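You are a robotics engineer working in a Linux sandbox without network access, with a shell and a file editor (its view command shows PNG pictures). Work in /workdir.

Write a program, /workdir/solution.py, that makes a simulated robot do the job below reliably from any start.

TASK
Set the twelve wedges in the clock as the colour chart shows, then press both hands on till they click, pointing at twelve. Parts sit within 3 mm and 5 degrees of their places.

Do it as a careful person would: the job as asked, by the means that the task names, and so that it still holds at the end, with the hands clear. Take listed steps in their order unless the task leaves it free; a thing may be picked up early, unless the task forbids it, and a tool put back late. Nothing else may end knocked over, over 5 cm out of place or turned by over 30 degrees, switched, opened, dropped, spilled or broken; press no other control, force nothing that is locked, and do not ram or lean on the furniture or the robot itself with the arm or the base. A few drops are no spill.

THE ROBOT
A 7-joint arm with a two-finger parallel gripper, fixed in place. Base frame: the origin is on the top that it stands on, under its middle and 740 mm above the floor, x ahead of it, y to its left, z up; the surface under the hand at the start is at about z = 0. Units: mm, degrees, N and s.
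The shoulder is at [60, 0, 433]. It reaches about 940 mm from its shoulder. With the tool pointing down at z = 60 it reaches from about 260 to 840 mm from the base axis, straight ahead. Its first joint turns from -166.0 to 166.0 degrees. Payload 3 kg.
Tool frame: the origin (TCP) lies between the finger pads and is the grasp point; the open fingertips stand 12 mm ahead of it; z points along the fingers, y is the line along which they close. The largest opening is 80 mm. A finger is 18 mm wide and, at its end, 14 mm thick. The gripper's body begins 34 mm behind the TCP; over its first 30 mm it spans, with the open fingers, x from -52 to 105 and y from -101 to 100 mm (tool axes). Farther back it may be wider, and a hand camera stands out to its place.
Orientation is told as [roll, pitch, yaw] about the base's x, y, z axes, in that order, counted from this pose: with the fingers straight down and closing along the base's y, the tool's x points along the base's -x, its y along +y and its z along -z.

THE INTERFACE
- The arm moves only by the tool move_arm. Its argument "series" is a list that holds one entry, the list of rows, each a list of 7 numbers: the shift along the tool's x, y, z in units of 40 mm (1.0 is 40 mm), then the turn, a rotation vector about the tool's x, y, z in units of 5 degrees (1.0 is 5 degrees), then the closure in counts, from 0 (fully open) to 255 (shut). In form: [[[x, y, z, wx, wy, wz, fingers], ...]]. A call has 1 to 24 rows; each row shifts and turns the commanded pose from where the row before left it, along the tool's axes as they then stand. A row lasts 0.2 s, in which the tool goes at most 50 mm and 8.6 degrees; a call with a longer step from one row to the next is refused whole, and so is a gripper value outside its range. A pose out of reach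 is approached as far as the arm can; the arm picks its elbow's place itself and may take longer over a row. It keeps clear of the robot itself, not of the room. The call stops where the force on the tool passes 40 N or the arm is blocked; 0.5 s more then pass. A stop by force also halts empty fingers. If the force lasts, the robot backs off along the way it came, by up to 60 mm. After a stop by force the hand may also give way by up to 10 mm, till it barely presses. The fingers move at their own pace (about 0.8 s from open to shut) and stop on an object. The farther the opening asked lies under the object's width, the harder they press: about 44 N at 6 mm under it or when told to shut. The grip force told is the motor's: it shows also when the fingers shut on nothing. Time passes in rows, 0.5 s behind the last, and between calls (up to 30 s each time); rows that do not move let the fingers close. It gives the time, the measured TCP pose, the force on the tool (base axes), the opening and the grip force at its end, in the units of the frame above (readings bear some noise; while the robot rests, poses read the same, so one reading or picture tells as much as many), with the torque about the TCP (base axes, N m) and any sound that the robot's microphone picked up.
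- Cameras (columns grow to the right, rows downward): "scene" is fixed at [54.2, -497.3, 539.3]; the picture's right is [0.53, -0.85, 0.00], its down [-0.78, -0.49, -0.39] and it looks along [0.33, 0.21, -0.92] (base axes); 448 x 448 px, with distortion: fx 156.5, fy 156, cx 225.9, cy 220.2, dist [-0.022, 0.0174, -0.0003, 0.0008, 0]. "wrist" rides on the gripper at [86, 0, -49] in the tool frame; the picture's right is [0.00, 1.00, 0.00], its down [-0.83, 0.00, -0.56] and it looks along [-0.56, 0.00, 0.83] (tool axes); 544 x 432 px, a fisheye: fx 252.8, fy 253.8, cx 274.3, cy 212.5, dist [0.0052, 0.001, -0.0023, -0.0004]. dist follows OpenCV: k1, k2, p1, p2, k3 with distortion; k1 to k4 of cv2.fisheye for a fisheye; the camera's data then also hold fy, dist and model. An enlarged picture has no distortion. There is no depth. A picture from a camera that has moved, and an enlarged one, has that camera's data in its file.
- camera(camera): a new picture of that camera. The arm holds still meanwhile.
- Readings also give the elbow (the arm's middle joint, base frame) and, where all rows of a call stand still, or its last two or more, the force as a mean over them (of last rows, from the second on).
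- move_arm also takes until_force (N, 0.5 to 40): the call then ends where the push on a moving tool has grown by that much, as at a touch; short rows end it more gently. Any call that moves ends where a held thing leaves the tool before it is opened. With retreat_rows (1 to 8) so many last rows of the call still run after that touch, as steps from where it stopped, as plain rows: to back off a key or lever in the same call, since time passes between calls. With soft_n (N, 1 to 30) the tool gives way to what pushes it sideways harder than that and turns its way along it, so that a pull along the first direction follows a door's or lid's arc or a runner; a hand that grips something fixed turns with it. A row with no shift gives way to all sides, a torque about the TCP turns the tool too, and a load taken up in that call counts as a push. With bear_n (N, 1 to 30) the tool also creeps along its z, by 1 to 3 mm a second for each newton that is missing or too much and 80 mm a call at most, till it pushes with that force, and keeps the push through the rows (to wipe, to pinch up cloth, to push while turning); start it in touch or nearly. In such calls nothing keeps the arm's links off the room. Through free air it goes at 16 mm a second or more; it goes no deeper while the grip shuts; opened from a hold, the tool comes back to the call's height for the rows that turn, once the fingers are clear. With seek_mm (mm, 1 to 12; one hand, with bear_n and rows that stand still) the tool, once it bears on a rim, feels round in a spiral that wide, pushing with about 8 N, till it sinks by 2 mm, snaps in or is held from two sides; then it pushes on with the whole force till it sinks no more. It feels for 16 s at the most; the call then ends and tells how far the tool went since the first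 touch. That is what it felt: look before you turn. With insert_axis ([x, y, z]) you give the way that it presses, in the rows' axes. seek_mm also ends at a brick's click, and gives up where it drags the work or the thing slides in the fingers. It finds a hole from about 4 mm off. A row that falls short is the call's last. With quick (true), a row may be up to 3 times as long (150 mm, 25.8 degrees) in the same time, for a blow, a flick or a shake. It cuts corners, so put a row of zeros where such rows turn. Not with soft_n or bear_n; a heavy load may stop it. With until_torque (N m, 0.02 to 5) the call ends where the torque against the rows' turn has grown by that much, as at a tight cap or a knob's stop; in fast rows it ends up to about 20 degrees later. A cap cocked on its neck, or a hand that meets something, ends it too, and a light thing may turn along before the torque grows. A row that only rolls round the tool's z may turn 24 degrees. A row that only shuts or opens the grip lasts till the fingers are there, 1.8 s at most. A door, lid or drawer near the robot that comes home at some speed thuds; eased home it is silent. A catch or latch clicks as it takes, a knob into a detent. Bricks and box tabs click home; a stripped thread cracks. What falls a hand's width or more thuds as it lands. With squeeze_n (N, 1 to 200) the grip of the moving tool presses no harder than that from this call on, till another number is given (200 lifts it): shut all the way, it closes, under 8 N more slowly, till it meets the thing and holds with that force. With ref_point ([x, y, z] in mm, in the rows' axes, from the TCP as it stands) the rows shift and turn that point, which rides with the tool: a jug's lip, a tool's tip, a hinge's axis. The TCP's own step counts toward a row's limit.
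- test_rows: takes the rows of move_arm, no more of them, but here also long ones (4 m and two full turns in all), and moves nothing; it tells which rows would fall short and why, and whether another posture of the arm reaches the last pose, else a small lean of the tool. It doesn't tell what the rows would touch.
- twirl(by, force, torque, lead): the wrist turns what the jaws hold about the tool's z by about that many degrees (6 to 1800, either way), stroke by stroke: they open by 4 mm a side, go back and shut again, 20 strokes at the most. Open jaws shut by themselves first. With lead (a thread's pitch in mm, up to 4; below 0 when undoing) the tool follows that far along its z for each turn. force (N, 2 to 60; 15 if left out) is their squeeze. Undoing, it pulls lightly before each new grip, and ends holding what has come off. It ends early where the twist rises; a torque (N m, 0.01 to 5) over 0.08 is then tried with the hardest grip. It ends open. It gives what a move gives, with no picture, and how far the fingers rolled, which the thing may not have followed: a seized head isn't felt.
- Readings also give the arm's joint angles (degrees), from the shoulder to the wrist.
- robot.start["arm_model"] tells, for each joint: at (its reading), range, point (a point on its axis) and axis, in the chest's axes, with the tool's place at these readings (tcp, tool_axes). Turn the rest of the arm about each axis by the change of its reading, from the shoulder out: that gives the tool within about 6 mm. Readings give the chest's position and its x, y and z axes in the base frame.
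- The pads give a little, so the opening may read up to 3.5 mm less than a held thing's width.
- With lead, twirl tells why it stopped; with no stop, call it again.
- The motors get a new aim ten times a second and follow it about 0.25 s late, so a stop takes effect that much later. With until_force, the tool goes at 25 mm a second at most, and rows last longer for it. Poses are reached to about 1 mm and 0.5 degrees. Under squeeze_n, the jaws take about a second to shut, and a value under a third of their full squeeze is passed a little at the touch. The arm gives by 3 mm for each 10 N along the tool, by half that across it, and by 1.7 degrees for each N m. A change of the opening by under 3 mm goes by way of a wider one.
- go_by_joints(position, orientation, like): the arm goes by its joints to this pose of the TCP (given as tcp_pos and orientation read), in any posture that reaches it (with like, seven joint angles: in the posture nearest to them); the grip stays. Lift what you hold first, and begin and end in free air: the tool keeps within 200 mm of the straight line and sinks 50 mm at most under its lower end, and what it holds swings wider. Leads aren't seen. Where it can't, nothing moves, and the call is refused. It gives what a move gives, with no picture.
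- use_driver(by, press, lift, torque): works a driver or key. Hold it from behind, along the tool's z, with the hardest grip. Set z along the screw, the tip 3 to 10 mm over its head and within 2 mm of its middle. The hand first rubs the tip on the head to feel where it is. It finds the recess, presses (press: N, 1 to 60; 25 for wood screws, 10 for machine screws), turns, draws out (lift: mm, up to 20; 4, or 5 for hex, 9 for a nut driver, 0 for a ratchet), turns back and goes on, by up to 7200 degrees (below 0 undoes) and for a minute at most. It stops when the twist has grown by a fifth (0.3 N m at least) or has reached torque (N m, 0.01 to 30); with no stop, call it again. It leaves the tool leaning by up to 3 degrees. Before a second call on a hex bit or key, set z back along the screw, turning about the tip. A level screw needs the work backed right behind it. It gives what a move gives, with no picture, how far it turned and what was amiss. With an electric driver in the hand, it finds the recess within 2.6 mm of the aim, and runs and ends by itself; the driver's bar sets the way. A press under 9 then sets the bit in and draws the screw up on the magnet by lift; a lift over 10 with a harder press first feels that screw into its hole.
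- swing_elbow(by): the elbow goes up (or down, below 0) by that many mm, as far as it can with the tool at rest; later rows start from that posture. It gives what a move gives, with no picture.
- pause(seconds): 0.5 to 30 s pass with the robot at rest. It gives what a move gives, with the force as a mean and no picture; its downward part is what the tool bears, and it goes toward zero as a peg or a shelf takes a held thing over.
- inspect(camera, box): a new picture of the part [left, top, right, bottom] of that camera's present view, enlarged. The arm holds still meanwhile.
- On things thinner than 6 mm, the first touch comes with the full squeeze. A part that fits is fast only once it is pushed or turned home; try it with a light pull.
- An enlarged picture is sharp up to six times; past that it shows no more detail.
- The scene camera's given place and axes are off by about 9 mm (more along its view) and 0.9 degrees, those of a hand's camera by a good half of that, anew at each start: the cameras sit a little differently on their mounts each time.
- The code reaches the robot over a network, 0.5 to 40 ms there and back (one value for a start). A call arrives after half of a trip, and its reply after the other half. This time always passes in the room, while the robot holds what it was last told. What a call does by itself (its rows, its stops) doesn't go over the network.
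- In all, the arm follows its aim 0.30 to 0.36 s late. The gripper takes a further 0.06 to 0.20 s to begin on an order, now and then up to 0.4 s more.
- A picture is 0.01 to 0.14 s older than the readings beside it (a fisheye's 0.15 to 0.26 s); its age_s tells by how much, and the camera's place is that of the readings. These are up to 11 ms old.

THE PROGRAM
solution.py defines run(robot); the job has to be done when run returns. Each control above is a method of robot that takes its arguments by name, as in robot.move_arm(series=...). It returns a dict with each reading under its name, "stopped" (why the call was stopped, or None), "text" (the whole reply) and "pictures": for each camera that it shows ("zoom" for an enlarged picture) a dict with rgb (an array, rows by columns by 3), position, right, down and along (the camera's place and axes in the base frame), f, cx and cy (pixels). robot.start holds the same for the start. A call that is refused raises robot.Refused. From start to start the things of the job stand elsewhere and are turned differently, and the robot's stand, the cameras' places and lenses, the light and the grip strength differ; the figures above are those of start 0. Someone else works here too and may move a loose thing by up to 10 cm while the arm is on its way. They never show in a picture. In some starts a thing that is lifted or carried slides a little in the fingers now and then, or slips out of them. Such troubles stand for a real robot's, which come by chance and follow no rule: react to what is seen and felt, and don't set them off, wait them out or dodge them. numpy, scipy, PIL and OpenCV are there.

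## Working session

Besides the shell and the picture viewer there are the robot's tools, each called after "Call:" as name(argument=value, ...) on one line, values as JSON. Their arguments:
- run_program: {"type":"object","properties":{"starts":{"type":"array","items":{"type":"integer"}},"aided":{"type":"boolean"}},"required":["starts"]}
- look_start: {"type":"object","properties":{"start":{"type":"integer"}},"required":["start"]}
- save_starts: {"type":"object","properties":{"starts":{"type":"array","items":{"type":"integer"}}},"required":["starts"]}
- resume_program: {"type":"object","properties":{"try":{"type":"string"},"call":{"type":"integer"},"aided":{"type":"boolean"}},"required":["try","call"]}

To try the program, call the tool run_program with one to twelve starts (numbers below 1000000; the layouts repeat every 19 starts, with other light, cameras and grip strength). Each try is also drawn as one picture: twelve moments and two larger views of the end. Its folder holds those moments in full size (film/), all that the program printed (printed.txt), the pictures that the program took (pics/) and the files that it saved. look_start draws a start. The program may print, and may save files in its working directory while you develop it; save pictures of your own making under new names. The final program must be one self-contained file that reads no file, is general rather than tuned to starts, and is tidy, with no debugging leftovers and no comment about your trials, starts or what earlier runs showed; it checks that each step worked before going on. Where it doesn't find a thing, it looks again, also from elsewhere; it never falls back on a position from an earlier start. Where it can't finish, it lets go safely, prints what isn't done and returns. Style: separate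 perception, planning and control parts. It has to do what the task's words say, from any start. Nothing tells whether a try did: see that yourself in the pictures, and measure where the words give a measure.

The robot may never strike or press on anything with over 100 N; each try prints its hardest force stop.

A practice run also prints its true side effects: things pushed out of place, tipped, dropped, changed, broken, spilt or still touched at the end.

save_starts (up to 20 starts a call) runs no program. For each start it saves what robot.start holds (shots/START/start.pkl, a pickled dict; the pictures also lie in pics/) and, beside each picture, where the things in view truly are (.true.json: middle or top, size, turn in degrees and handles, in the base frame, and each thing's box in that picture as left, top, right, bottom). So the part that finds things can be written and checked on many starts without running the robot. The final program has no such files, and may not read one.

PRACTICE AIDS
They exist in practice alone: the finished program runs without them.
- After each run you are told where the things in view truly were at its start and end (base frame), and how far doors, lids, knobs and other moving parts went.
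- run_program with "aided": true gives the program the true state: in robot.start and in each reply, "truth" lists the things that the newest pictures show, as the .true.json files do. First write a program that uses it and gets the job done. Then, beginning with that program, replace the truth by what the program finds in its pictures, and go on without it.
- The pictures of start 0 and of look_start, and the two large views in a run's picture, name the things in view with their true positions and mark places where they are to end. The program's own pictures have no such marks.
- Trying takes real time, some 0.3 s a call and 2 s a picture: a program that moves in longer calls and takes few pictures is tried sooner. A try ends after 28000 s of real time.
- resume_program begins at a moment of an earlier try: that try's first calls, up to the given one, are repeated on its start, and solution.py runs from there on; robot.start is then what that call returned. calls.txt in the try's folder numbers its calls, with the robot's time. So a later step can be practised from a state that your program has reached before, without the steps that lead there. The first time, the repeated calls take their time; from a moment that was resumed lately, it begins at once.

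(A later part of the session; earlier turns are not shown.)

```bash
cd /workdir && wc -l src/*.py && cat src/10_geometry.py
```

```text
   289 src/10_geometry.py
   751 src/20_perception.py
   771 src/30_planning.py
   650 src/40_control.py
     6 src/dev_tail.py
  2467 total
"""Sets the twelve wedges of the clock as the colour chart shows and presses both hands on.

The file has four parts: geometry (frames, solids, the shapes of the things), perception
(pictures to poses and colours), planning (postures, clearances, grips, paths) and control
(the arm's moves and the job itself). Lengths are in mm, angles in degrees, poses are 4 x 4.
"""
import contextlib
import itertools
from collections import Counter
from dataclasses import dataclass, field, replace
from functools import cached_property, lru_cache

import cv2
import numpy as np
from scipy import ndimage
from scipy.optimize import linear_sum_assignment, minimize
from scipy.spatial import ConvexHull
from scipy.spatial.transform import Rotation

# ======================================================================================
# Geometry
# ======================================================================================

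X, Y, Z = np.eye(3)


def unit(vectors):
    return vectors / (np.linalg.norm(vectors, axis=-1, keepdims=True) + 1e-12)


def dot(a, b):
    return np.einsum("...i,...i->...", a, b)


def turn(axis, degrees):
    """Rotation matrix about a unit axis."""
    return cv2.Rodrigues(np.radians(degrees) * np.asarray(axis, float))[0]


def rotation_vector(matrix):
    return Rotation.from_matrix(matrix).as_rotvec(degrees=True)


def angle_between(a, b):
    return float(np.degrees(np.arccos(np.clip(dot(unit(a), unit(b)), -1, 1))))


def frame(rotation=np.eye(3), origin=(0, 0, 0)):
    pose = np.eye(4)
    pose[:3, :3], pose[:3, 3] = rotation, origin
    return pose


def level_frame(x, y, z, yaw):
    return frame(turn(Z, yaw), (x, y, z))


def inverse(pose):
    return frame(pose[:3, :3].T, -pose[:3, :3].T @ pose[:3, 3])


def apply(pose, points):
    return np.asarray(points) @ pose[:3, :3].T + pose[:3, 3]


def shifted(pose, offset):
    return frame(pose[:3, :3], pose[:3, 3] + offset)


def nudge(twist):
    """The small pose made of a shift (mm) and a rotation vector (radians)."""
    return frame(cv2.Rodrigues(np.array(twist[3:], float))[0], twist[:3])


def twist_of(pose):
    return np.r_[pose[:3, 3], np.radians(rotation_vector(pose[:3, :3]))]


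def blend(a, b, share):
    """The pose that lies the given share of the way from a to b."""
    return a @ nudge(share * twist_of(inverse(a) @ b))


def is_near(a, b, distance, degrees):
    error = inverse(a) @ b
    return np.linalg.norm(error[:3, 3]) < distance and np.linalg.norm(rotation_vector(error[:3, :3])) < degrees


def circle(radius, count=24):
    angles = np.arange(count) * 2 * np.pi / count
    return radius * np.c_[np.cos(angles), np.sin(angles)]


def at_height(points, z):
    points = np.asarray(points, float)
    return np.concatenate([points, np.full(points.shape[:-1] + (1,), z)], axis=-1)


class Solid:
    """A convex body."""

    def __init__(self, corners, planes=None):
        self.corners = np.asarray(corners, float)
        if planes is None:
            planes = np.unique(ConvexHull(self.corners).equations.round(5), axis=0)
        self.planes = planes

    @classmethod
    def box(cls, xs, ys, zs):
        return cls(list(itertools.product(xs, ys, zs)))

    @classmethod
    def prism(cls, polygon, bottom, top):
        return cls(np.r_[at_height(polygon, bottom), at_height(polygon, top)])

    def placed(self, pose):
        normals = self.planes[:, :3] @ pose[:3, :3].T
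        planes = np.c_[normals, self.planes[:, 3] - normals @ pose[:3, 3]]
        return Solid(apply(pose, self.corners), planes)

    def grown(self, by):
        return Solid(self.corners, self.planes - [0, 0, 0, by])

    def distance(self, points):
        """A lower bound of each point's distance; below zero inside."""
        return (self.planes[:, :3] @ points.T + self.planes[:, 3:]).max(axis=0)

    def hides(self, eye, points):
        """For each point, whether the body lies between it and the eye."""
        height = self.planes[:, :3] @ eye + self.planes[:, 3]
        rate = self.planes[:, :3] @ (points - eye).T
        rate[np.abs(rate) < 1e-9] = 1e-9
        crossing = -height[:, None] / rate
        enter = np.where(rate < 0, crossing, 0).max(axis=0)
        leave = np.where(rate > 0, crossing, 1).min(axis=0)
        return np.maximum(enter, 0) < np.minimum(leave, 1)

    def skin(self, spacing):
        """Points spread over the surface."""
        points = []
        for triangle in self.corners[ConvexHull(self.corners).simplices]:
            longest = np.linalg.norm(triangle - np.roll(triangle, 1, axis=0), axis=1).max()
            n = int(np.ceil(longest / spacing))
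            shares = [(i, j, n - i - j) for i in range(n + 1) for j in range(n + 1 - i)]
            points.append(np.array(shares) @ triangle / n)
        points = np.concatenate([self.corners] + points)
        on_edge = (np.abs(points @ self.planes[:, :3].T + self.planes[:, 3]) < 0.01).sum(axis=1)
        points = points[np.argsort(-on_edge, kind="stable")]
        return points[np.unique(np.round(points / spacing), axis=0, return_index=True)[1]]


class Outline:
    """Points along the edges of a thing, by which it is matched with pictures.

    Each point has its edge's direction, the normals of the two faces that meet there, the
    edge's rounding, a weight for where it bounds the thing in the picture (rim), one for where
    it runs across it (crease), and whether the picture is darker on its outer side (shade).
    """

    def __init__(self, table):
        self.table = np.asarray(table, float).reshape(-1, 16)
        self.points, self.along, self.first, self.second = np.split(self.table[:, :12], 4, axis=1)
        self.rounding, self.rim, self.crease, self.shade = self.table[:, 12:].T

    def __add__(self, other):
        return Outline(np.r_[self.table, other.table])

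    def placed(self, pose, weight=1.0):
        axes = [v @ pose[:3, :3].T for v in (self.along, self.first, self.second)]
        rest = self.table[:, 12:] * [1, weight, weight, 1]
        return Outline(np.hstack([apply(pose, self.points), *axes, rest]))

    @classmethod
    def line(cls, a, b, first, second, spacing, rounding=0.0, rim=1.0, crease=1.0, shade=0.0):
        count = max(1, round(np.linalg.norm(b - a) / spacing) - 1)
        return cls([[*(a + share * (b - a)), *unit(b - a), *first, *second, rounding, rim, crease, shade]
                    for share in np.arange(1, count + 1) / (count + 1)])

    @classmethod
    def loop(cls, polygon, z, face, spacing, **style):
        """The edges of a level face that looks up (face 1) or down (-1); corners go anticlockwise."""
        corners = at_height(polygon, z)
        return sum((cls.line(a, b, face * Z, unit(np.cross(b - a, Z)), spacing, **style)
                    for a, b in zip(corners, np.roll(corners, -1, axis=0))), cls([]))

    @classmethod
    def prism(cls, polygon, bottom, top, spacing, smooth=False, **style):
        edges = cls.loop(polygon, top, 1, spacing, **style) + cls.loop(polygon, bottom, -1, spacing, **style)
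        sides = unit(np.cross(at_height(np.roll(polygon, -1, axis=0) - polygon, 0), Z))
        style = dict(style, crease=0.0) if smooth else style
        for corner, before, after in zip(polygon, np.roll(sides, 1, axis=0), sides):
            edges += cls.line(np.r_[corner, bottom], np.r_[corner, top], before, after, spacing, **style)
        return edges


def trapezoid(near, far, near_half, far_half):
    return np.array([[near, -near_half], [far, -far_half], [far, far_half], [near, near_half]])


@dataclass(eq=False)
class Shape:
    """A kind of part: its solids, its outline, and the rotations that leave it unchanged."""
    name: str
    solids: list
    outline: Outline
    middle: np.ndarray
    symmetries: tuple = (np.eye(4),)

    def __post_init__(self):
        self.corners = np.concatenate([solid.corners for solid in self.solids])


# A wedge's origin is its middle, with x from the narrow end to the wide one.
WEDGE_LENGTH, WEDGE_HEIGHT, WEDGE_NARROW, WEDGE_WIDE = 43.7, 22.0, 19.4, 35.6
WEDGE_FACE = trapezoid(-WEDGE_LENGTH / 2, WEDGE_LENGTH / 2, WEDGE_NARROW / 2, WEDGE_WIDE / 2)
WEDGE = Shape("wedge", [Solid.prism(WEDGE_FACE, -11, 11)],
              Outline.prism(trapezoid(-20.85, 20.85, 8.87, 16.6), -10, 10, 3.0, rounding=1.0, crease=0.5),
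              np.zeros(3), (np.eye(4), frame(turn(X, 180))))

# A clock hand's origin is the middle of its hub's underside, with x along the blade.
HUB_RADIUS, HUB_HEIGHT = 9.0, 12.0


def clock_hand(name, shoulder, half_width, tip, top_ring):
    blade = np.array([[8.3, -3.5], [shoulder, -half_width], [tip, 0], [shoulder, half_width], [8.3, 3.5]])
    outline = (Outline.prism(circle(HUB_RADIUS), 0, HUB_HEIGHT, 2.0, smooth=True, crease=0.2)
               + Outline.loop(circle(top_ring, 16), HUB_HEIGHT, 1, 3.0, rim=0.2, crease=0.2)
               + Outline.prism(blade, 0, 1.6, 2.0, crease=0.0))
    solids = [Solid.prism(circle(HUB_RADIUS, 12), 0, HUB_HEIGHT), Solid.prism(blade, 0, 1.6)]
    return Shape(name, solids, outline, HUB_HEIGHT / 2 * Z)


HOUR_HAND = clock_hand("hour hand", 25.1, 6.25, 35.6, 4.2)
MINUTE_HAND = clock_hand("minute hand", 34.1, 4.0, 48.6, 7.0)

# The dial's origin is on the table under its post, with x towards twelve.
HOURS = range(1, 13)
DIAL_RADIUS, DIAL_FACE, POCKET_FLOOR, POCKET_RADIUS, NUMERAL_RADIUS = 128.0, 26.0, 20.0, 92.95, 56.0
NUT_TOP, SLEEVE_TOP, PIN_TOP = 29.0, 41.0, 50.0
DIAL_BODY = Solid.prism(circle(DIAL_RADIUS + 1), 0, DIAL_FACE)
DIAL_POST = Solid.prism(circle(4.2, 8), DIAL_FACE, PIN_TOP)
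DIAL_RIM = Outline.loop(circle(DIAL_RADIUS - 1.1, 90), DIAL_FACE, 1, 9.0, rim=0.3, crease=0.0)
POCKET_RIM = Outline.loop(trapezoid(70.66, 115.2, 10.3, 18.23)[::-1], DIAL_FACE, 1, 4.0, shade=1.0)
POST_OUTLINE = (Outline.prism(circle(4.0, 16), NUT_TOP, SLEEVE_TOP, 2.0, smooth=True, crease=0.3)
                + Outline.prism(circle(2.0, 12), SLEEVE_TOP, PIN_TOP, 2.0, smooth=True, crease=0.0))


def hour_frame(hour):
    return level_frame(0, 0, 0, -30 * hour)


def pocket_seat(hour):
    """Where the wedge of that hour belongs, in the dial's frame."""
    return hour_frame(hour) @ frame(origin=(POCKET_RADIUS, 0, POCKET_FLOOR + WEDGE_HEIGHT / 2))


# The chart is a propped card. Its origin is on the table under its middle; its printed side faces -y.
CHART_BODY = Solid([[x, y, z] for x in (-210, 210) for y, z in ((-97, 0), (-97, 4), (53, 265), (60, 265), (97, 0))])
CHART_FACE = frame(turn(X, 60), (0, -20.5, 132.5))
CHART_DIAL = CHART_FACE @ level_frame(-69.5, -17.5, 0, 90)
CHART_OUTLINE = sum((Outline.loop(trapezoid(67, 110.5, 10.7, 17.7), 0, 1, 7.0).placed(CHART_DIAL @ hour_frame(hour))
                     for hour in HOURS), Outline.loop(trapezoid(-210, 210, 150, 150), 0, 1, 15.0).placed(CHART_FACE))

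BOARD_HEIGHT, CLUTTER_HEIGHT = 8.0, 65.0

# The robot's own stand, in the base frame, and its hand, in the tool frame.
PLATE = Solid.box((-230, 145), (-129, 215), (65, 100))
PEDESTAL = Solid.prism(circle(111), 0, 65)
COLUMN = Solid.prism(circle(74) + (60, 0), 100, 520)
POLE = Solid.prism(circle(30, 8) + (-185, 178), 100, 1200)
STAND = [PLATE, PEDESTAL, COLUMN, POLE]
DOWN = np.diag([-1.0, 1.0, -1.0])
LENS, LENS_AXIS = np.array([86.0, 0.0, -49.0]), unit(np.array([-0.56, 0.0, 0.83]))
WIDEST_GAP, FINGERTIP = 80.0, 12.0
PALM = Solid([[sx * x, sy * y, z] for sx in (-1, 1) for sy in (-1, 1)
              for x, y, z in ((18, 60, -34), (13, 101, -34), (31, 60, -75), (22, 102, -75), (31, 60, -100), (22, 102, -100))])
GRIPPER_BODY = [PALM, Solid.box((-52, 0), (-15, 15), (-90, -45)), Solid.box((0, 106), (-15, 15), (-85, -43)),
                Solid.prism(circle(45, 12), -215, -100), Solid.box((-30, 30), (-92, 102), (-135, -100)),
                Solid.box((-30, 30), (-70, 0), (-170, -135))]


def finger_solids(gap):
    solids = []
    for side in (-1, 1):
        def ring(half_width, thickness, z):
            return [[x, side * (gap / 2 + y), z] for x in (-half_width, half_width) for y in (0, thickness)]
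        solids += [Solid(ring(9, 14, FINGERTIP) + ring(9, 14, -6)),
                   Solid(ring(9, 14, -6) + ring(14, 21, -15) + ring(14, 26, -34))]
    return solids
```

```bash
cd /workdir && sed -n 1,400p src/20_perception.py
```

```text
# ======================================================================================
# Perception
# ======================================================================================

TABLE_COLOUR = np.array([0.82, 1.0, 0.86])
WOOD_BRIGHTNESS, CHART_TAN = 1.6, 1.68  # against the table's green in the same light
GAMMA, CLIPPED = 2.2, 200  # a value this high may have been cut off
POINTS_PER_EDGE, RIM_INSET = 8, 0.25
SURE = 0.8  # the score from which a part's pose is beyond doubt


class Camera:
    """What is learnt about the wrist camera: its true place on the mount, its lens and its colour cast."""

    def __init__(self):
        self.mount = np.eye(4)
        self.lens = np.zeros(3)  # errors of the principal point and of the focal length, in focal lengths
        self.balance = np.ones(3)


class Colours:
    """A picture's pixels sorted into table, wood and the rest. `light` is 1 for the lit table's green."""

    def __init__(self, rgb):
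        rgb = cv2.GaussianBlur(np.asarray(rgb, np.float32), (0, 0), 0.8)
        self.hue, self.saturation, value = cv2.split(cv2.cvtColor(rgb + 2, cv2.COLOR_RGB2HSV))
        self.table = self.within(108, 160) & (self.saturation > 0.1) & (self.saturation < 0.31)
        self.wood = self.within(28, 44) & (self.saturation > 0.27) & (self.saturation < 0.55)
        levels = np.r_[value[self.table], value[self.wood] / WOOD_BRIGHTNESS]
        self.exposure = np.percentile(levels, 60) if len(levels) > 500 else 128.0
        self.light = value / self.exposure
        self.table &= self.light > 0.3
        self.wood &= self.light > 0.55
        self.ground_light = (self.light * (self.table + self.wood / WOOD_BRIGHTNESS)).astype(np.float32)
        shade = self.within(44, 160) & (self.saturation > 0.12) & (self.saturation < 0.42) & (self.light < 1.15)
        self.other = ~(self.table | self.wood | shade)
        self.paper = (self.saturation < 0.16) & (self.light > 0.8) & ~self.table

    def within(self, low, high):
        return (self.hue - low) % 360 < high - low


def balance_on_table(views, camera):
    """Takes the colour cast out by the table's known green."""
    rgb = np.concatenate([view.rgb[view.open_pixels] for view in views]) + 2
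    tint = np.log(rgb / rgb[:, 1:2])
    green = np.log(TABLE_COLOUR)
    for width in (0.2, 0.12, 0.08, 0.06):
        near = np.abs(tint - green).max(axis=1) < width
        near &= tint[:, 0] + tint[:, 2] < -0.2
        green = np.median(tint[near], axis=0) if near.any() else green
    camera.balance = TABLE_COLOUR / np.exp(green)


class View:
    """One picture, with the solids that are known to stand in its way."""

    def __init__(self, picture, camera, screens=()):
        axes = np.c_[picture["right"], picture["down"], picture["along"]]
        self.told = frame(Rotation.from_matrix(axes).as_matrix(), picture["position"])
        self.camera, self.screens = camera, list(screens)
        self.rgb = np.asarray(picture["rgb"], np.float32)
        self.fisheye = np.asarray(picture["dist"], float) if picture.get("model") == "fisheye" else None
        self.told_focal = np.array([picture["f"], picture.get("fy", picture["f"])])
        self.told_centre = np.array([picture["cx"], picture["cy"]]) - (0 if self.fisheye is None else 0.5)

    @property
    def focal(self):
        return self.told_focal * (1 + self.camera.lens[2])

    @property
    def centre(self):
        return self.told_centre + self.told_focal * self.camera.lens[:2]

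    @property
    def pose(self):
        return self.told @ self.camera.mount

    @property
    def eye(self):
        return self.pose[:3, 3]

    def project(self, points):
        local = apply(inverse(self.pose), points)
        if self.fisheye is None:
            return local[..., :2] / np.maximum(local[..., 2:], 1e-3) * self.focal + self.centre
        aside = np.linalg.norm(local[..., :2], axis=-1, keepdims=True) + 1e-9
        angle = np.arctan2(aside, local[..., 2:])
        bent = angle * np.polyval(np.r_[self.fisheye[::-1], 1], np.minimum(angle, 1.3) ** 2)
        return local[..., :2] * bent / aside * self.focal + self.centre

    def rays(self, pixels):
        plane = (np.asarray(pixels, float) - self.centre) / self.focal
        if self.fisheye is not None:
            bent = np.linalg.norm(plane, axis=-1, keepdims=True) + 1e-9
            angle = bent / np.polyval(np.r_[self.fisheye[::-1], 1], bent ** 2)
            plane = plane * np.tan(np.minimum(angle, 1.5)) / bent
        return unit(at_height(plane, 1.0)) @ self.pose[:3, :3].T

    def meet_level(self, pixels, z):
        rays = self.rays(pixels)
        return self.eye + rays * (z - self.eye[2]) / np.minimum(rays[..., 2:], -0.05)

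    def shows(self, points, border=3, screens=()):
        """For each point, whether it lies in the picture and behind no known solid."""
        pixels = self.project(points)
        seen = ((pixels > border) & (pixels < np.array(self.rgb.shape[1::-1]) - 1 - border)).all(axis=1)
        if self.fisheye is not None:
            seen &= np.linalg.norm((pixels - self.centre) / self.focal, axis=1) < 1.04
        eye = self.eye
        for solid in [*self.screens, *screens]:
            if seen.any():
                seen[seen] = ~solid.hides(eye, points[seen])
        return seen

    @cached_property
    def colours(self):
        return Colours(self.rgb * self.camera.balance)

    @cached_property
    def open_pixels(self):
        """Mask of the pixels that look past the robot."""
        rows, columns = self.rgb.shape[:2]
        pixels = np.stack(np.meshgrid(np.arange(1.5, columns, 4), np.arange(1.5, rows, 4)), axis=-1)
        seen = self.shows(self.eye + 1500 * self.rays(pixels.reshape(-1, 2)), border=0).reshape(pixels.shape[:2])
        return np.pad((cv2.resize(seen.astype(np.float32), (columns, rows)) > 0.9)[1:-1, 1:-1], 1)

    def pixels_behind(self, solids):
        """Mask of the pixels that the solids cover."""
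        mask = np.zeros(self.rgb.shape[:2], np.uint8)
        for solid in solids:
            corners = solid.corners
            points = np.concatenate([corners * (1 - share) + corner * share
                                     for corner in corners[::len(corners) // 12 + 1] for share in (0, 0.25, 0.5)])
            points = points[dot(unit(points - self.eye), self.pose[:3, 2]) > 0.2]
            if len(points) > 2:
                cv2.fillConvexPoly(mask, cv2.convexHull(self.project(points).round().astype(np.int32)), 1)
        return mask > 0

    def sample(self, image, points):
        """The image's values where the points appear."""
        pixels = self.project(points).astype(np.float32)
        rows = pixels.reshape(len(pixels), -1, 2)
        values = [cv2.remap(image, rows[i:i + 30000], None, cv2.INTER_LINEAR, borderMode=cv2.BORDER_REPLICATE)
                  for i in range(0, len(rows), 30000)]
        return np.concatenate(values).reshape(pixels.shape[:-1] + image.shape[2:])


def robot_screens(tool, gap):
    """The parts of the robot that can hide things from the wrist camera."""
    hand = [PALM.grown(2), *(finger.grown(1) for finger in finger_solids(gap))]
    return [solid.placed(tool) for solid in hand] + [solid.grown(4) for solid in STAND]


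# ---- Matching outlines with pictures -------------------------------------------------

@dataclass
class Trace:
    """An outline as found in one picture: the picture's edge lies `gap` from each point along `normal`."""
    points: np.ndarray
    normal: np.ndarray
    gap: np.ndarray
    weight: np.ndarray
    contrast: np.ndarray
    pixel: np.ndarray
    is_rim: np.ndarray

    def slopes(self, pose):
        """How the gaps close as the outline shifts and turns in the axes of that pose."""
        normal = self.normal @ pose[:3, :3]
        return np.c_[normal, np.cross(apply(inverse(pose), self.points), normal)]

    @property
    def noise(self):
        return 0.1 + 0.6 * self.pixel

    @property
    def agreement(self):
        return self.contrast / (1 + (self.gap / (0.3 + self.pixel)) ** 4)


def trace_outline(view, outline, reach, screens=()):
    """Searches the picture for the edge that lies within `reach` of each visible point of the outline."""
    rays = unit(outline.points - view.eye)
    facing = -np.c_[dot(outline.first, rays), dot(outline.second, rays)]
    most, least, glossy = facing.max(axis=1), facing.min(axis=1), outline.rounding > 0
    is_rim = (most > 0) & (least <= 0.15 * glossy)
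    is_crease = ~is_rim & ((least > 0.15) | (outline.shade > 0))
    normal = np.cross(outline.along, rays)
    weight = np.minimum(2 * np.linalg.norm(normal, axis=1), 1) * (is_rim * outline.rim + is_crease * outline.crease)
    outward = unit(sum(face * (2 - face[:, 2:]) for face in (outline.first, outline.second)))
    # A glossy face seen at a slant mirrors the ground, and a lower edge lies in its own shadow.
    weight *= np.where(glossy, np.clip((most - 0.1) / 0.25, 0, 1) * (1 + 0.4 * np.minimum(outward[:, 2], 0)), 1)
    normal = unit(normal) * np.sign(dot(normal, np.where(outline.shade[:, None] > 0, outline.second, outward)))[:, None]
    points = outline.points + outline.rounding[:, None] * np.where(is_rim[:, None], normal, outward)
    keep = weight > 0.05
    keep[keep] = view.shows(points[keep], screens=screens)
    points, normal, weight = points[keep], normal[keep], weight[keep]
    if not keep.any():
        return Trace(points, normal, *[weight] * 5)

    pixel = np.linalg.norm(points - view.eye, axis=1) / view.focal[0]
    step = np.maximum(np.maximum(0.5 * pixel, 0.08), reach / 12)
    offsets = step[:, None] * np.arange(-17, 18)
    across = points[:, None] + offsets[..., None] * normal[:, None]
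    aside = outline.along[keep][:, None] * np.maximum(pixel, 0.4)[:, None, None]
    profile = view.sample(view.rgb, np.stack([across - aside, across, across + aside], axis=1)).mean(axis=1)
    slope = 5 * ndimage.gaussian_filter1d(profile, 2.0, axis=1, order=1, mode="nearest")
    strength = np.where(outline.shade[keep, None] > 0, -slope.sum(axis=2) / 3 ** 0.5, np.linalg.norm(slope, axis=2))
    is_peak = (strength >= np.roll(strength, 1, axis=1)) & (strength > np.roll(strength, -1, axis=1))
    nearness = np.exp(-0.5 * (offsets / np.maximum(reach, 2 * pixel)[:, None]) ** 2)
    merit = is_peak * np.sqrt(np.maximum(strength, 0)) * nearness
    row, best = np.arange(len(points)), merit[:, 3:-3].argmax(axis=1) + 3
    before, peak, after = (strength[row, best + i] for i in (-1, 0, 1))
    fine = np.clip(0.5 * (before - after) / np.minimum(before - 2 * peak + after, -1e-6), -0.5, 0.5)
    contrast = (merit[row, best] > 0) * peak ** 2 / (peak ** 2 + 12.0 ** 2)
    return Trace(points, normal, offsets[row, best] + fine * step, weight, contrast, pixel, is_rim[keep])


def solve_robustly(slopes, traces, reach, stiffness, strain):
    """The step that closes the traces' gaps, outliers aside, against springs that are strained already."""
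    gap, noise = (np.concatenate([getattr(t, name) for t in traces]) for name in ("gap", "noise"))
    weight = np.concatenate([t.weight * t.contrast for t in traces]) / noise ** 2
    scale = np.maximum(reach / 3, 0.7 * noise)
    step = np.zeros(len(stiffness))
    for width in (3, 2, 1, 1):
        w = weight / (1 + ((gap - slopes @ step) / (width * scale)) ** 2) ** 2
        step = np.linalg.solve(slopes.T * w @ slopes + np.diag(stiffness), slopes.T @ (w * gap) - stiffness * strain)
    return step


def springs(shifts, turns):
    """Stiffnesses for a pose that is known to so many mm and degrees along its own axes."""
    return np.r_[np.broadcast_to(shifts, 3), np.radians(np.broadcast_to(turns, 3))] ** -2.0


@dataclass
class Fit:
    """A pose, the share of the outline that the pictures confirm, and how many points were in view."""
    pose: np.ndarray
    score: float
    count: float


def fit_outline(views, outline, pose, reaches, stiffness=springs(10, 20), own=(), screens=()):
    """Moves an outline onto the edges in the pictures; `own` are solids that move with it and hide parts of it.

    Shine on a rounded edge makes a whole rim look a little inset, so that inset is solved for too.
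    The points of one edge share their error, so the springs count for as many of them.
    """
    start, stiffness = pose, POINTS_PER_EDGE * np.r_[stiffness, RIM_INSET ** -2]

    def traces_at(reach):
        placed = outline.placed(pose)
        hiding = [*screens, *(solid.placed(pose).grown(-0.6) for solid in own)]
        return [trace_outline(view, placed, reach, hiding) for view in views]

    for reach in reaches:
        traces = traces_at(reach)
        slopes = np.concatenate([np.c_[t.slopes(pose), t.is_rim] for t in traces])
        pose = pose @ nudge(solve_robustly(slopes, traces, reach, stiffness, np.r_[twist_of(inverse(start) @ pose), 0])[:6])
    traces = traces_at(0.5)
    count = sum(t.weight.sum() for t in traces)
    return Fit(pose, sum((t.weight * t.agreement).sum() for t in traces) / max(count, 1e-6), count)


def fit_part(views, shape, pose, reaches, stiffness=springs(20, 40), screens=(), axes=np.eye(3)):
    """Fits a part's outline. The springs act at its middle, along the given axes."""
    pivot = frame(axes, apply(pose, shape.middle))
    offset = inverse(pivot) @ pose
    own = [solid.placed(offset) for solid in shape.solids] if len(shape.solids) > 1 else ()
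    fit = fit_outline(views, shape.outline.placed(offset), pivot, reaches, stiffness, own, screens)
    return Fit(fit.pose @ offset, fit.score, fit.count)


# ---- The dial ------------------------------------------------------------------------

def dial_outline(fitted=()):
    """The dial's edges, with those of the parts that are fitted to it."""
    outline = DIAL_RIM if any(part.shape is not WEDGE for part in fitted) else DIAL_RIM + POST_OUTLINE
    for hour in set(HOURS) - {part.hour for part in fitted}:
        outline += POCKET_RIM.placed(hour_frame(hour))
    for part in fitted:
        outline += part.shape.outline.placed(part.on_dial, weight=0.15)
    return outline


def fit_dial(views, dial, fitted, screens, reaches=(2.5, 1.5, 1, 0.6)):
    own = [solid.placed(part.on_dial) for part in fitted for solid in part.shape.solids] + [DIAL_BODY.grown(-1.5)]
    return fit_outline(views, dial_outline(fitted), dial, reaches, springs((20, 20, 0.01), (0.001, 0.001, 10)), own, screens)


def calibrate_on_dial(views, camera, dial):
    """Finds the camera's true mount and lens, together with the dial, from views taken all round it."""
    outline = dial_outline()
    stiffness = np.r_[springs((30, 30, 0.001), (0.001, 0.001, 10)), springs(8, 1), np.array([0.003, 0.003, 0.01]) ** -2]
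    for reach in (6, 5, 4, 3, 2, 1.5, 1, 1, 0.7, 0.7):
        traces = [trace_outline(view, outline.placed(dial), reach) for view in views]
        slopes = []
        for trace, view in zip(traces, views):
            by_mount, local = trace.slopes(view.pose), apply(inverse(view.pose), trace.points)
            by_lens = np.c_[by_mount[:, :2] * local[:, 2:], dot(by_mount[:, :2], local[:, :2])]
            slopes.append(np.c_[trace.slopes(dial), -by_mount, by_lens])
        strain = np.r_[0, 0, dial[2, 3], 0, 0, 0, twist_of(camera.mount), camera.lens]
        step = solve_robustly(np.concatenate(slopes), traces, reach, stiffness, strain)
        dial, camera.mount = dial @ nudge(step[:6]), camera.mount @ nudge(step[6:12])
        camera.lens = camera.lens + step[12:]
    return fit_outline(views, outline, dial, ())


def find_dial(views, screens, around=None):
    """The dial, up to whole hours: twelve evenly spaced patches in a disc of wood. None if there is none."""
    def face_shade(view):
        light = np.where(view.colours.wood, view.colours.light, 0.01).astype(np.float32)
        size = int(30 * view.focal[0] / view.eye[2]) | 1
        shade = np.log(light / cv2.dilate(light, np.ones((size, size), np.uint8)))
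        return [np.where(view.colours.wood, np.maximum(shade, -0.5), -0.5), view.colours.wood]

    plan = PlanView(views, DIAL_FACE, face_shade, screens, around)
    shade, wood = plan.layers
    x, y = np.meshgrid(*[np.arange(-43, 44) * plan.CELL] * 2)
    radius, wave = np.hypot(x, y), np.exp(12j * np.arctan2(y, x))

    def mean_over(layer, region, factor=1.0):
        return cv2.filter2D(layer, -1, (region * factor / region.sum()).astype(np.float32))

    pockets = (radius > 75) & (radius < 111)
    shade = np.where(plan.seen, shade + 0.25, 0).astype(np.float32)
    response = -mean_over(shade, pockets, wave.real) - 1j * mean_over(shade, pockets, wave.imag)
    merit = np.abs(response) * mean_over(wood, radius < 45) * mean_over(wood, (radius > 117) & (radius < 125))
    best = np.unravel_index(merit.argmax(), merit.shape)
    if merit[best] < 0.015:
        return None
    return level_frame(*plan.points[best][:2], 0, np.degrees(np.angle(response[best])) / 12)


def turned_to_twelve(views, dial):
    """The dial's frame turned by whole hours so that its numerals read right."""
    scale, half = 3, 210
    numerals = np.zeros((2 * half, 2 * half), np.uint8)
    for hour in HOURS:
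        (width, height), _ = cv2.getTextSize(str(hour), cv2.FONT_HERSHEY_SIMPLEX, 1.55, 5)
        up, left = apply(hour_frame(hour), NUMERAL_RADIUS * scale * X)[:2]
        corner = int(half - left - width / 2), int(half - up + height / 2)
        cv2.putText(numerals, str(hour), corner, cv2.FONT_HERSHEY_SIMPLEX, 1.55, 255, 5)
    left, up = np.meshgrid(*[(half - np.arange(2 * half)) / scale] * 2)
    ring = np.abs(np.hypot(left, up) - NUMERAL_RADIUS) < 11
    wanted = cv2.GaussianBlur(numerals.astype(np.float32), (0, 0), scale)[ring]
    face = at_height(np.c_[up[ring], left[ring]], DIAL_FACE)
    matches = np.zeros(12)
    for view in views:
        grey = view.rgb[..., 0] + 2
        size = int(5 * view.focal[0] / (view.eye[2] - DIAL_FACE)) | 1
        ink = 1 - grey / cv2.morphologyEx(grey, cv2.MORPH_CLOSE, np.ones((size, size), np.uint8))
        ink = cv2.GaussianBlur(ink * view.open_pixels, (0, 0), size / 5)
        matches += [view.sample(ink, apply(dial @ hour_frame(hour), face)) @ (wanted - wanted.mean()) for hour in HOURS]
    return dial @ hour_frame(HOURS[matches.argmax()])


# ---- The table and what stands on it -------------------------------------------------

class PlanView:
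    """Layers made from several pictures, laid on one level and averaged."""
    CELL = 3.0

    def __init__(self, views, z, layers_of, screens=(), around=None):
        low, high = ((-450, -1150), (1150, 1150)) if around is None else (around[:2] - 330, around[:2] + 330)
        self.points = at_height(np.stack(np.meshgrid(*map(np.arange, low, high, [self.CELL] * 2)), axis=-1), z)
        total, weights = 0.0, 1e-6
        for view in views:
            clear = view.open_pixels & ~view.pixels_behind(screens)
            values = view.sample(np.dstack([clear, *layers_of(view)]).astype(np.float32), self.points)
            weight = (values[..., 0] > 0.99) * (500 / np.linalg.norm(self.points - view.eye, axis=-1)) ** 4
            total, weights = total + weight[..., None] * values[..., 1:], weights + weight
        self.layers = list(np.moveaxis(total / weights[..., None], -1, 0).astype(np.float32))
        self.seen = weights > 1e-3

    def opened(self, mask, width):
        disc = cv2.getStructuringElement(cv2.MORPH_ELLIPSE, (int(width / self.CELL) | 1,) * 2)
        return cv2.morphologyEx(mask.astype(np.uint8), cv2.MORPH_OPEN, disc) > 0

    def patches(self, mask, least_area):
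        """The convex outlines of the mask's patches, the largest first."""
        count, labels, stats, _ = cv2.connectedComponentsWithStats(mask.astype(np.uint8))
        areas = stats[:, cv2.CC_STAT_AREA] * self.CELL ** 2
        return [cv2.convexHull(self.points[labels == i][:, :2].astype(np.float32))[:, 0]
                for i in sorted(range(1, count), key=lambda i: -areas[i]) if areas[i] > least_area]

    def inside(self, polygon, by):
        solid = Solid.prism(polygon, -1000, 1000)
        return solid.distance(self.points.reshape(-1, 3)).reshape(self.seen.shape) < -by


def find_table(views):
    """The outline of the table's top, or None."""
    plan = PlanView(views, 0, lambda view: [view.colours.table])
    patches = plan.patches(plan.opened(plan.layers[0] > 0.5, 12), 60000)
    return cv2.approxPolyDP(np.concatenate([cv2.convexHull(np.concatenate(patches))]), 10, True)[:, 0] if patches else None
```

```bash
cd /workdir && sed -n 400,751p src/20_perception.py
```

```text
def chart_likeness(views, poses):
    """How well the pictures show a tan dial with coloured patches on white card at each pose."""
    tan = apply(CHART_DIAL, at_height(np.r_[circle(42, 5), circle(98)[1::2]], 0))
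    patches = apply(CHART_DIAL, at_height(circle(92, 12), 0))
    paper = apply(CHART_FACE, at_height([(x, y) for x in (-195, 55, 198) for y in (-138, 100)]
                                        + [(68, -20), (198, -20), (-150, -138), (10, -138), (-70, 112)], 0))
    ahead = at_height([(x, -115) for x in np.linspace(-190, 190, 5)], 4)
    groups = np.repeat(np.arange(4), [len(tan), len(patches), len(paper), len(ahead)])
    points = np.einsum("pij,nj->pni", poses[:, :3, :3], np.r_[tan, patches, paper, ahead]) + poses[:, None, :3, 3]
    normals = poses[:, :3, :3] @ CHART_FACE[:3, 2]
    total = np.zeros(len(poses))
    for view in views:
        colours = view.colours
        wanted = np.dstack([colours.wood, colours.other & ~colours.paper, colours.paper, colours.table | colours.wood])
        votes = view.sample(((wanted - 0.6) * view.open_pixels[..., None]).astype(np.float32), points)
        faces_us = dot(normals, unit(view.eye - points[:, 0])) > 0.25
        total += faces_us * votes[:, np.arange(len(groups)), groups].mean(axis=1)
    return total


def find_chart(views, table, least_score):
    """The chart's pose, or None."""
    plan = PlanView(views, CHART_DIAL[2, 3], lambda view: [view.colours.wood])
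    likely = (cv2.blur(plan.layers[0], (15, 15)) > 0.45) & plan.inside(table, 30)
    spots = plan.points[::6, ::6][likely[::6, ::6]]
    middle = frame(origin=CHART_DIAL[:3, 3] * [1, 1, 0])
    poses = np.array([level_frame(x, y, 0, np.degrees(np.arctan2(y, x)) - 90 + yaw) @ inverse(middle)
                      for x, y, _ in spots for yaw in range(-75, 76, 15)]).reshape(-1, 4, 4)
    if not len(poses):
        return None
    steps = np.array([middle @ level_frame(x, y, 0, yaw) @ inverse(middle)
                      for x, y, yaw in itertools.product((-4, 0, 4), (-4, 0, 4), (-3, 0, 3))])
    fits = []
    for pose in poses[np.argsort(-chart_likeness(views, poses))[:5]]:
        for _ in range(6):
            pose = pose @ steps[chart_likeness(views, pose @ steps).argmax()]
        fits.append(fit_chart(views, pose))
    best = max(fits, key=lambda fit: fit.score * min(fit.count, 200))
    return best.pose if best.score > least_score and best.count > 100 else None


def fit_chart(views, pose):
    views = [view for view in views if apply(inverse(pose @ CHART_FACE), view.eye)[2] > 80]
    if not views:
        return Fit(pose, 0.0, 0.0)
    return fit_outline(views, CHART_OUTLINE, pose, (8, 6, 4, 3, 2), springs((50, 50, 0.01), (0.001, 0.001, 25)))


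def read_chart(views, chart):
    """The colours of the chart's patches from one to twelve, against the tan beside them; None if one is not in view."""
    colours = []
    for hour in HOURS:
        place = chart @ CHART_DIAL @ hour_frame(hour)
        patch = apply(place, at_height(circle(6, 6) + (92, 0), 0))
        beside = apply(place, at_height([(x, side * 0.268 * x) for x in (90, 100, 110) for side in (-1, 1)], 0))
        showing = [view for view in views if view.shows(np.r_[patch, beside]).all()
                   and dot(place[:3, 2], unit(view.eye - patch[0])) > 0.3]
        if not showing:
            return None
        view = max(showing, key=lambda view: view.focal[0] / np.linalg.norm(view.eye - patch[0]))
        rgb = view.rgb * view.camera.balance
        colours.append(np.median(view.sample(rgb, patch), axis=0) * CHART_TAN / view.sample(rgb, beside).mean())
    return np.array(colours)


def find_boards(views, table, screens):
    plan = PlanView(views, BOARD_HEIGHT, lambda view: [view.colours.wood], screens)
    wood = plan.opened((plan.layers[0] > 0.5) & plan.inside(table, 10), 9)
    boxes = [cv2.minAreaRect(patch) for patch in plan.patches(wood, 12000)]
    return [Solid.prism(cv2.boxPoints((middle, np.add(size, 5), angle)), -10, BOARD_HEIGHT)
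            for middle, size, angle in boxes]


def find_clutter_and_spots(views, table, screens):
    """The solids of the large things that are no part of the job, and the spots where small things lie."""
    def stands_out(view):
        light = view.colours.light.astype(np.float32)
        dark = light < 0.55 * cv2.morphologyEx(light, cv2.MORPH_CLOSE, np.ones((11, 11), np.uint8))
        return [view.colours.other | dark]

    plan = PlanView(views, 14, stands_out, screens)
    odd = plan.layers[0] * plan.inside(table, 40)
    large = plan.opened(odd > 0.5, 60)
    clutter = []
    for patch in plan.patches(large, 5000):
        patch = cv2.approxPolyDP(patch, 3, True)[:, 0]
        crown = patch.mean(axis=0) + 0.75 * (patch - patch.mean(axis=0))
        clutter.append(Solid(np.r_[at_height(patch, 0), at_height(patch, 25), at_height(crown, CLUTTER_HEIGHT)]))
    odd = cv2.GaussianBlur(odd * ~ndimage.binary_dilation(large, iterations=3), (0, 0), 6 / plan.CELL)
    peaks = (odd == ndimage.maximum_filter(odd, 13)) & (odd > 0.3) & (np.linalg.norm(plan.points, axis=-1) < 980)
    return clutter, list(plan.points[peaks][np.argsort(-odd[peaks])])


# ---- Wedges and hands ----------------------------------------------------------------

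HUE_BANDS = ((-12, 11), (11, 31), (31, 62), (80, 135), (160, 205), (205, 250), (250, 305), (305, 348))


@dataclass
class Blob:
    """A patch of a picture that may be a part: its middle ray, its area (mm2) and the planes that touch it."""
    view: View
    ray: np.ndarray
    area: float
    light: float
    normals: np.ndarray


@dataclass(eq=False)
class Part:
    shape: Shape
    pose: np.ndarray
    score: float = 1.0
    colour_costs: np.ndarray = None
    hour: int = 0
    on_dial: np.ndarray = None

    @property
    def middle(self):
        return apply(self.pose, self.shape.middle)

    @property
    def solids(self):
        return [solid.placed(self.pose) for solid in self.shape.solids]

    @property
    def name(self):
        return f"wedge {self.hour}" if self.shape is WEDGE else self.shape.name


def find_blobs(view, screens):
    """Patches that are neither table nor wood, taken whole and also split by colour."""
    colours = view.colours
    free = view.open_pixels & ~view.pixels_behind(screens)
    fringe = ndimage.binary_dilation(~free, iterations=2)
    vivid = colours.saturation > 0.2
    kinds = [free, colours.light < 0.5, ~vivid & (colours.light < 1.1), ~vivid & (colours.light > 0.8)]
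    kinds += [vivid & colours.within(*band) for band in HUE_BANDS]
    pixel = np.linalg.norm(view.meet_level(np.array(view.rgb.shape[1::-1]) / 2, 20) - view.eye) / view.focal[0]
    disc = cv2.getStructuringElement(cv2.MORPH_ELLIPSE, (max(3, int(2.2 / pixel) | 1),) * 2)
    headings, blobs, taken = circle(1, 16), [], []
    for kind in kinds:
        mask = cv2.morphologyEx((colours.other & free & kind).astype(np.uint8), cv2.MORPH_CLOSE, np.ones((2, 2)))
        count, labels, stats, middles = cv2.connectedComponentsWithStats(cv2.morphologyEx(mask, cv2.MORPH_OPEN, disc))
        for i in range(1, count):
            size = np.linalg.norm(view.meet_level(middles[i], 20) - view.eye) / view.focal[0]
            area = stats[i, cv2.CC_STAT_AREA] * size ** 2
            if not 120 < area < 2600 or any(np.abs(stats[i, :4] - box).max() * size < 2 for box in taken):
                continue
            patch = labels == i
            if (patch & fringe).sum() * size > 40:
                continue
            taken.append(stats[i, :4])
            hull = cv2.convexHull(np.argwhere(patch)[:, ::-1].astype(np.int32))[:, 0]
            touch = hull[(headings @ hull.T).argmax(axis=1)]
            normals = unit(np.cross(view.rays(touch + headings[:, ::-1] * [-1, 1]), view.rays(touch)))
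            middle = view.rays((hull.max(axis=0) + hull.min(axis=0)) / 2)
            normals *= -np.sign(normals @ middle)[:, None]
            blobs.append(Blob(view, middle, area, float(np.median(colours.light[patch])), normals))
    return blobs


def crossing(a, b):
    """The point where two blobs' rays pass each other, and by how much they miss."""
    lengths = np.linalg.lstsq(np.c_[a.ray, -b.ray], b.view.eye - a.view.eye, rcond=None)[0]
    on_a, on_b = a.view.eye + lengths[0] * a.ray, b.view.eye + lengths[1] * b.ray
    return (on_a + on_b) / 2, np.linalg.norm(on_a - on_b)


@lru_cache(maxsize=None)
def attitudes():
    """Rotations spread over all ways to lie."""
    heights = np.linspace(1, -1, 200)
    leans = Rotation.from_euler("yz", np.c_[np.arccos(heights), 2.39996 * np.arange(200)]).as_matrix()
    return np.array([lean @ turn(Z, spin) for lean in leans for spin in range(0, 360, 15)])


def likely_poses(shape, blobs, count):
    """Distinct poses in which the shape best fills the planes that touch the blobs."""
    normals = np.concatenate([blob.normals for blob in blobs])
    limits = np.concatenate([blob.normals @ blob.view.eye for blob in blobs])
    rotations = attitudes()
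    room = limits - ((normals @ rotations).reshape(-1, 3) @ shape.corners.T).max(axis=1).reshape(len(rotations), -1)
    origins = room @ np.linalg.pinv(normals).T
    misfit = np.sqrt(np.abs(room - origins @ normals.T) + 0.3).mean(axis=1)
    upright = rotations[:, 2, 2] > 0.999
    poses = []
    for turn_index in range(count):
        best = (misfit + (100 * ~upright if turn_index < 2 else 0)).argmin()
        poses.append(frame(rotations[best], origins[best]))
        for symmetry in shape.symmetries:
            likeness = np.einsum("nij,ij->n", rotations, rotations[best] @ symmetry[:3, :3])
            misfit[(likeness > 1 + 2 * np.cos(np.radians(25))) & (upright | (turn_index >= 2))] = np.inf
    return poses


def upright_form(shape, pose):
    return max((pose @ symmetry for symmetry in shape.symmetries), key=lambda form: form[2, 2])


def levelled(shape, pose):
    """The pose turned so that the part's lowest face is level, and the angle that this takes."""
    normals = (shape.solids[0].planes[:, :3] if shape is WEDGE else np.array([Z, -Z])) @ pose[:3, :3].T
    normal, middle = normals[normals[:, 2].argmin()], apply(pose, shape.middle)
    tilt = angle_between(normal, -Z)
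    return frame(turn(unit(np.cross(normal, -Z)), tilt), middle) @ shifted(pose, -middle), tilt


def height_off_support(shape, pose, dial):
    """How far the part's lowest point is above the nearest height at which it could rest there."""
    levels = [0, BOARD_HEIGHT]
    if np.linalg.norm(pose[:2, 3] - dial[:2, 3]) < DIAL_RADIUS + 15:
        levels += [POCKET_FLOOR, DIAL_FACE] + ([] if shape is WEDGE else [NUT_TOP, SLEEVE_TOP])
    return min(apply(pose, shape.corners)[:, 2].min() - np.array(levels), key=abs)


def fit_resting(views, shape, pose, dial, screens, play=10.0):
    """Refits a part that lies about, give or take `play`: flat on its support if the pictures allow that."""
    reaches = (2, 1.2, 0.7)
    free = fit_part(views, shape, pose, reaches, springs(play, 2 * play), screens)
    flat, tilt = levelled(shape, free.pose)
    height = height_off_support(shape, flat, dial)
    if tilt < 8 and abs(height) < 3:
        fit = fit_part(views, shape, shifted(flat, -height * Z), reaches, springs((5, 5, 0.01), (0.01, 0.01, 10)), screens)
        if fit.score > free.score - (0.15 if tilt < 3 else 0.06):
            return fit
    return free


def plausibility(shape, fit, dial):
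    """The fit's score, less a penalty where the part would float, sink into the table or lie in an unusual way."""
    afloat = max(abs(height_off_support(shape, fit.pose, dial)) - 2, 0)
    return fit.score - min(0.04 * afloat, 0.2) - 0.03 * (upright_form(shape, fit.pose)[2, 2] < 0.7)


def match_part(views, blobs, hands, dial, screens):
    """The wedge, or the one of these hands, that best explains blobs seen from different places; or None."""
    def best_first(fits):
        return sorted(fits, key=lambda found: -plausibility(*found, dial))

    shapes = [WEDGE] if max(blob.area for blob in blobs) > 450 else []
    if max(blob.area for blob in blobs) < 900 and min(blob.light for blob in blobs) < 0.7:
        shapes += hands
    fits = best_first((shape, fit_part(views, shape, pose, (3, 2, 1.2), screens=screens))
                      for shape in shapes for pose in likely_poses(shape, blobs, 7))
    fits = best_first((shape, fit_resting(views, shape, fit.pose, dial, screens)) for shape, fit in fits[:3])
    if not fits or fits[0][1].count < 25 or plausibility(*fits[0], dial) < 0.65:
        return None
    shape, fit = fits[0]
    score = min(plausibility(shape, fit, dial), 1 if shown_twice(views, shape, fit.pose) else SURE - 0.1)
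    return Part(shape, upright_form(shape, fit.pose), score)


def shown_twice(views, shape, pose, screens=()):
    return sum(view.shows(apply(pose, shape.corners), screens=screens).all() for view in views) >= 2


def find_parts(views, dial, screens, known, doubtful):
    """The parts, other than the known ones, that two of the pictures show; with the doubtful ones that none betters."""
    blobs = [find_blobs(view, screens) for view in views]
    pairs = [(*crossing(a, b), a, b) for first, second in itertools.combinations(blobs, 2)
             for a in first for b in second if 0.4 < a.area / b.area < 2.5]
    pairs = [pair for pair in pairs if pair[1] < 7 and -2 < pair[0][2] < 75]
    hands = [hand for hand in (HOUR_HAND, MINUTE_HAND) if not any(part.shape is hand for part in known)]
    found, tried = list(doubtful), []
    for point, _, a, b in sorted(pairs, key=lambda pair: pair[1] - min(pair[2].area, pair[3].area) / 300):
        settled = [*known, *(part for part in found if part.score >= SURE)]
        if (any(solid.distance(point[None])[0] < 6 for part in settled for solid in part.solids)
                or sum(np.linalg.norm(point - other) < 15 for other in tried) >= 4):
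            continue
        tried.append(point)
        part = match_part(views, (a, b), hands, dial, [*screens, *(solid for other in settled for solid in other.solids)])
        if part and not any(overlap(part, other) for other in known):
            rivals = [other for other in found if overlap(part, other)]
            if all(part.score > rival.score for rival in rivals):
                found = [other for other in found if other not in rivals] + [part]
    return found


def overlap(a, b):
    return any(solid.distance(np.r_[[one.middle], apply(one.pose, (one.shape.corners + one.shape.middle) / 2)]).min() < 0
               for one, other in ((a, b), (b, a)) for solid in other.solids)


def face_colours(view, wedge, screens):
    """For each face in view: its colour against the light round about, its clipped channels, and whether it looks up."""
    levels = view.sample(view.colours.ground_light, wedge.middle + at_height(np.r_[circle(38), circle(50)], -WEDGE_HEIGHT / 2))
    level = np.percentile(levels[levels > 0.3], 70) if (levels > 0.3).sum() > 8 else 1.0
    body = wedge.solids[0]
    for plane in body.planes:
        corners = body.corners[np.abs(body.corners @ plane[:3] + plane[3]) < 0.1]
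        middle = corners.mean(axis=0)
        points = np.r_[corners + middle, (corners + 3 * middle) / 2] / 2
        seen = view.shows(points, screens=screens)
        if seen.sum() > 3 and plane[:3] @ unit(view.eye - middle) > 0.3:
            rgb = np.median(view.sample(view.rgb, points[seen]), axis=0)
            yield rgb * view.camera.balance / (view.colours.exposure * level), rgb > CLIPPED, plane[2] > 0.7


def face_costs(rgb, clipped, looks_up, wanted):
    """How unlikely each wanted colour is to look like this, over all the light and glare that such a face may get."""
    light, glare = (grid.reshape(-1, 1) for grid in np.meshgrid(np.exp(np.linspace(-3.5, 1, 46)), np.linspace(0, 1.9, 39) ** 2))
    if looks_up:
        shaded = 0.03 * (light > 0.25) * (light < 1)
        odds, noise = (np.exp(-0.5 * (np.log(light) / 0.25) ** 2) + shaded) * np.exp(-glare / 0.7), 0.06
    else:
        odds, noise = np.exp(-0.5 * (np.log(light / 0.2) / 0.6) ** 2 - glare / 0.1), 0.13
    errors = (light * wanted[:, None] ** GAMMA + glare) ** (1 / GAMMA) - rgb
    errors = np.where(clipped, np.minimum(errors, 0), errors) / noise
    return -np.log(np.exp(-0.5 * dot(errors, errors)) @ odds[:, 0] / odds.sum() + 1e-4 * 3 ** clipped.sum())


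def weigh_colours(views, wedge, screens, wanted):
    """Adds what the pictures that show the wedge in its present place say against each wanted colour."""
    costs = np.zeros(len(wanted)) if wedge.colour_costs is None else wedge.colour_costs
    for view in views:
        if fit_part([view], WEDGE, wedge.pose, (), screens=screens).score > 0.5:
            costs = costs + sum(face_costs(*face, wanted) for face in face_colours(view, wedge, screens))
    wedge.colour_costs = costs - costs.min()


def match_colours(wedges):
    """For each wedge, the hour whose colour it has, each hour used once. Of too many, the most doubtful get 0."""
    costs, hours = [wedge.colour_costs - 100 * wedge.score for wedge in wedges], [0] * len(wedges)
    for row, column in zip(*linear_sum_assignment(np.reshape(costs, (len(wedges), len(HOURS))))):
        hours[row] = HOURS[column]
    return hours


def fit_held(view, shape, tool, in_hand, skew):
    """Where a part sits in the fingers, which hold it square to within `skew` degrees.

    One picture tells little of depth, so a slide along the fingers, or a hub that has rolled
    between them, is tried before a slide across them.
    """
    def fit_from(x=0, z=0, tilt=0, roll=0, across=0.25, swing=0.7, skew=skew):
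        start = tool @ frame(turn(Y, tilt), (x, 0, z)) @ in_hand @ frame(turn(Z, roll))
        stiffness = springs((across, 0.3, 6), (skew, swing, skew))
        return fit_part([view], shape, start, (3, 2, 1.2, 0.8, 0.5), stiffness, axes=tool[:3, :3])

    best = fit_from()
    slid = [dict(z=z) for z in (-3, 4, 8, 12)]
    rolled = [] if shape is WEDGE else [dict(roll=roll, skew=6) for roll in (-28, -20, -13, -6, 6, 13, 20, 28)]
    turned = [dict(x=x, z=z, tilt=tilt, across=6, swing=15, skew=3 * skew)
              for x in (-6, 0, 6) for z in (0, 5, 10) for tilt in (0, -12, 12, -25, 25)]
    for starts in (slid + rolled, turned):
        if best.score < 0.84:
            other = max((fit_from(**start) for start in starts), key=lambda fit: fit.score)
            best = other if other.score > best.score + 0.04 else best
    return Fit(inverse(tool) @ best.pose, best.score, best.count)
```

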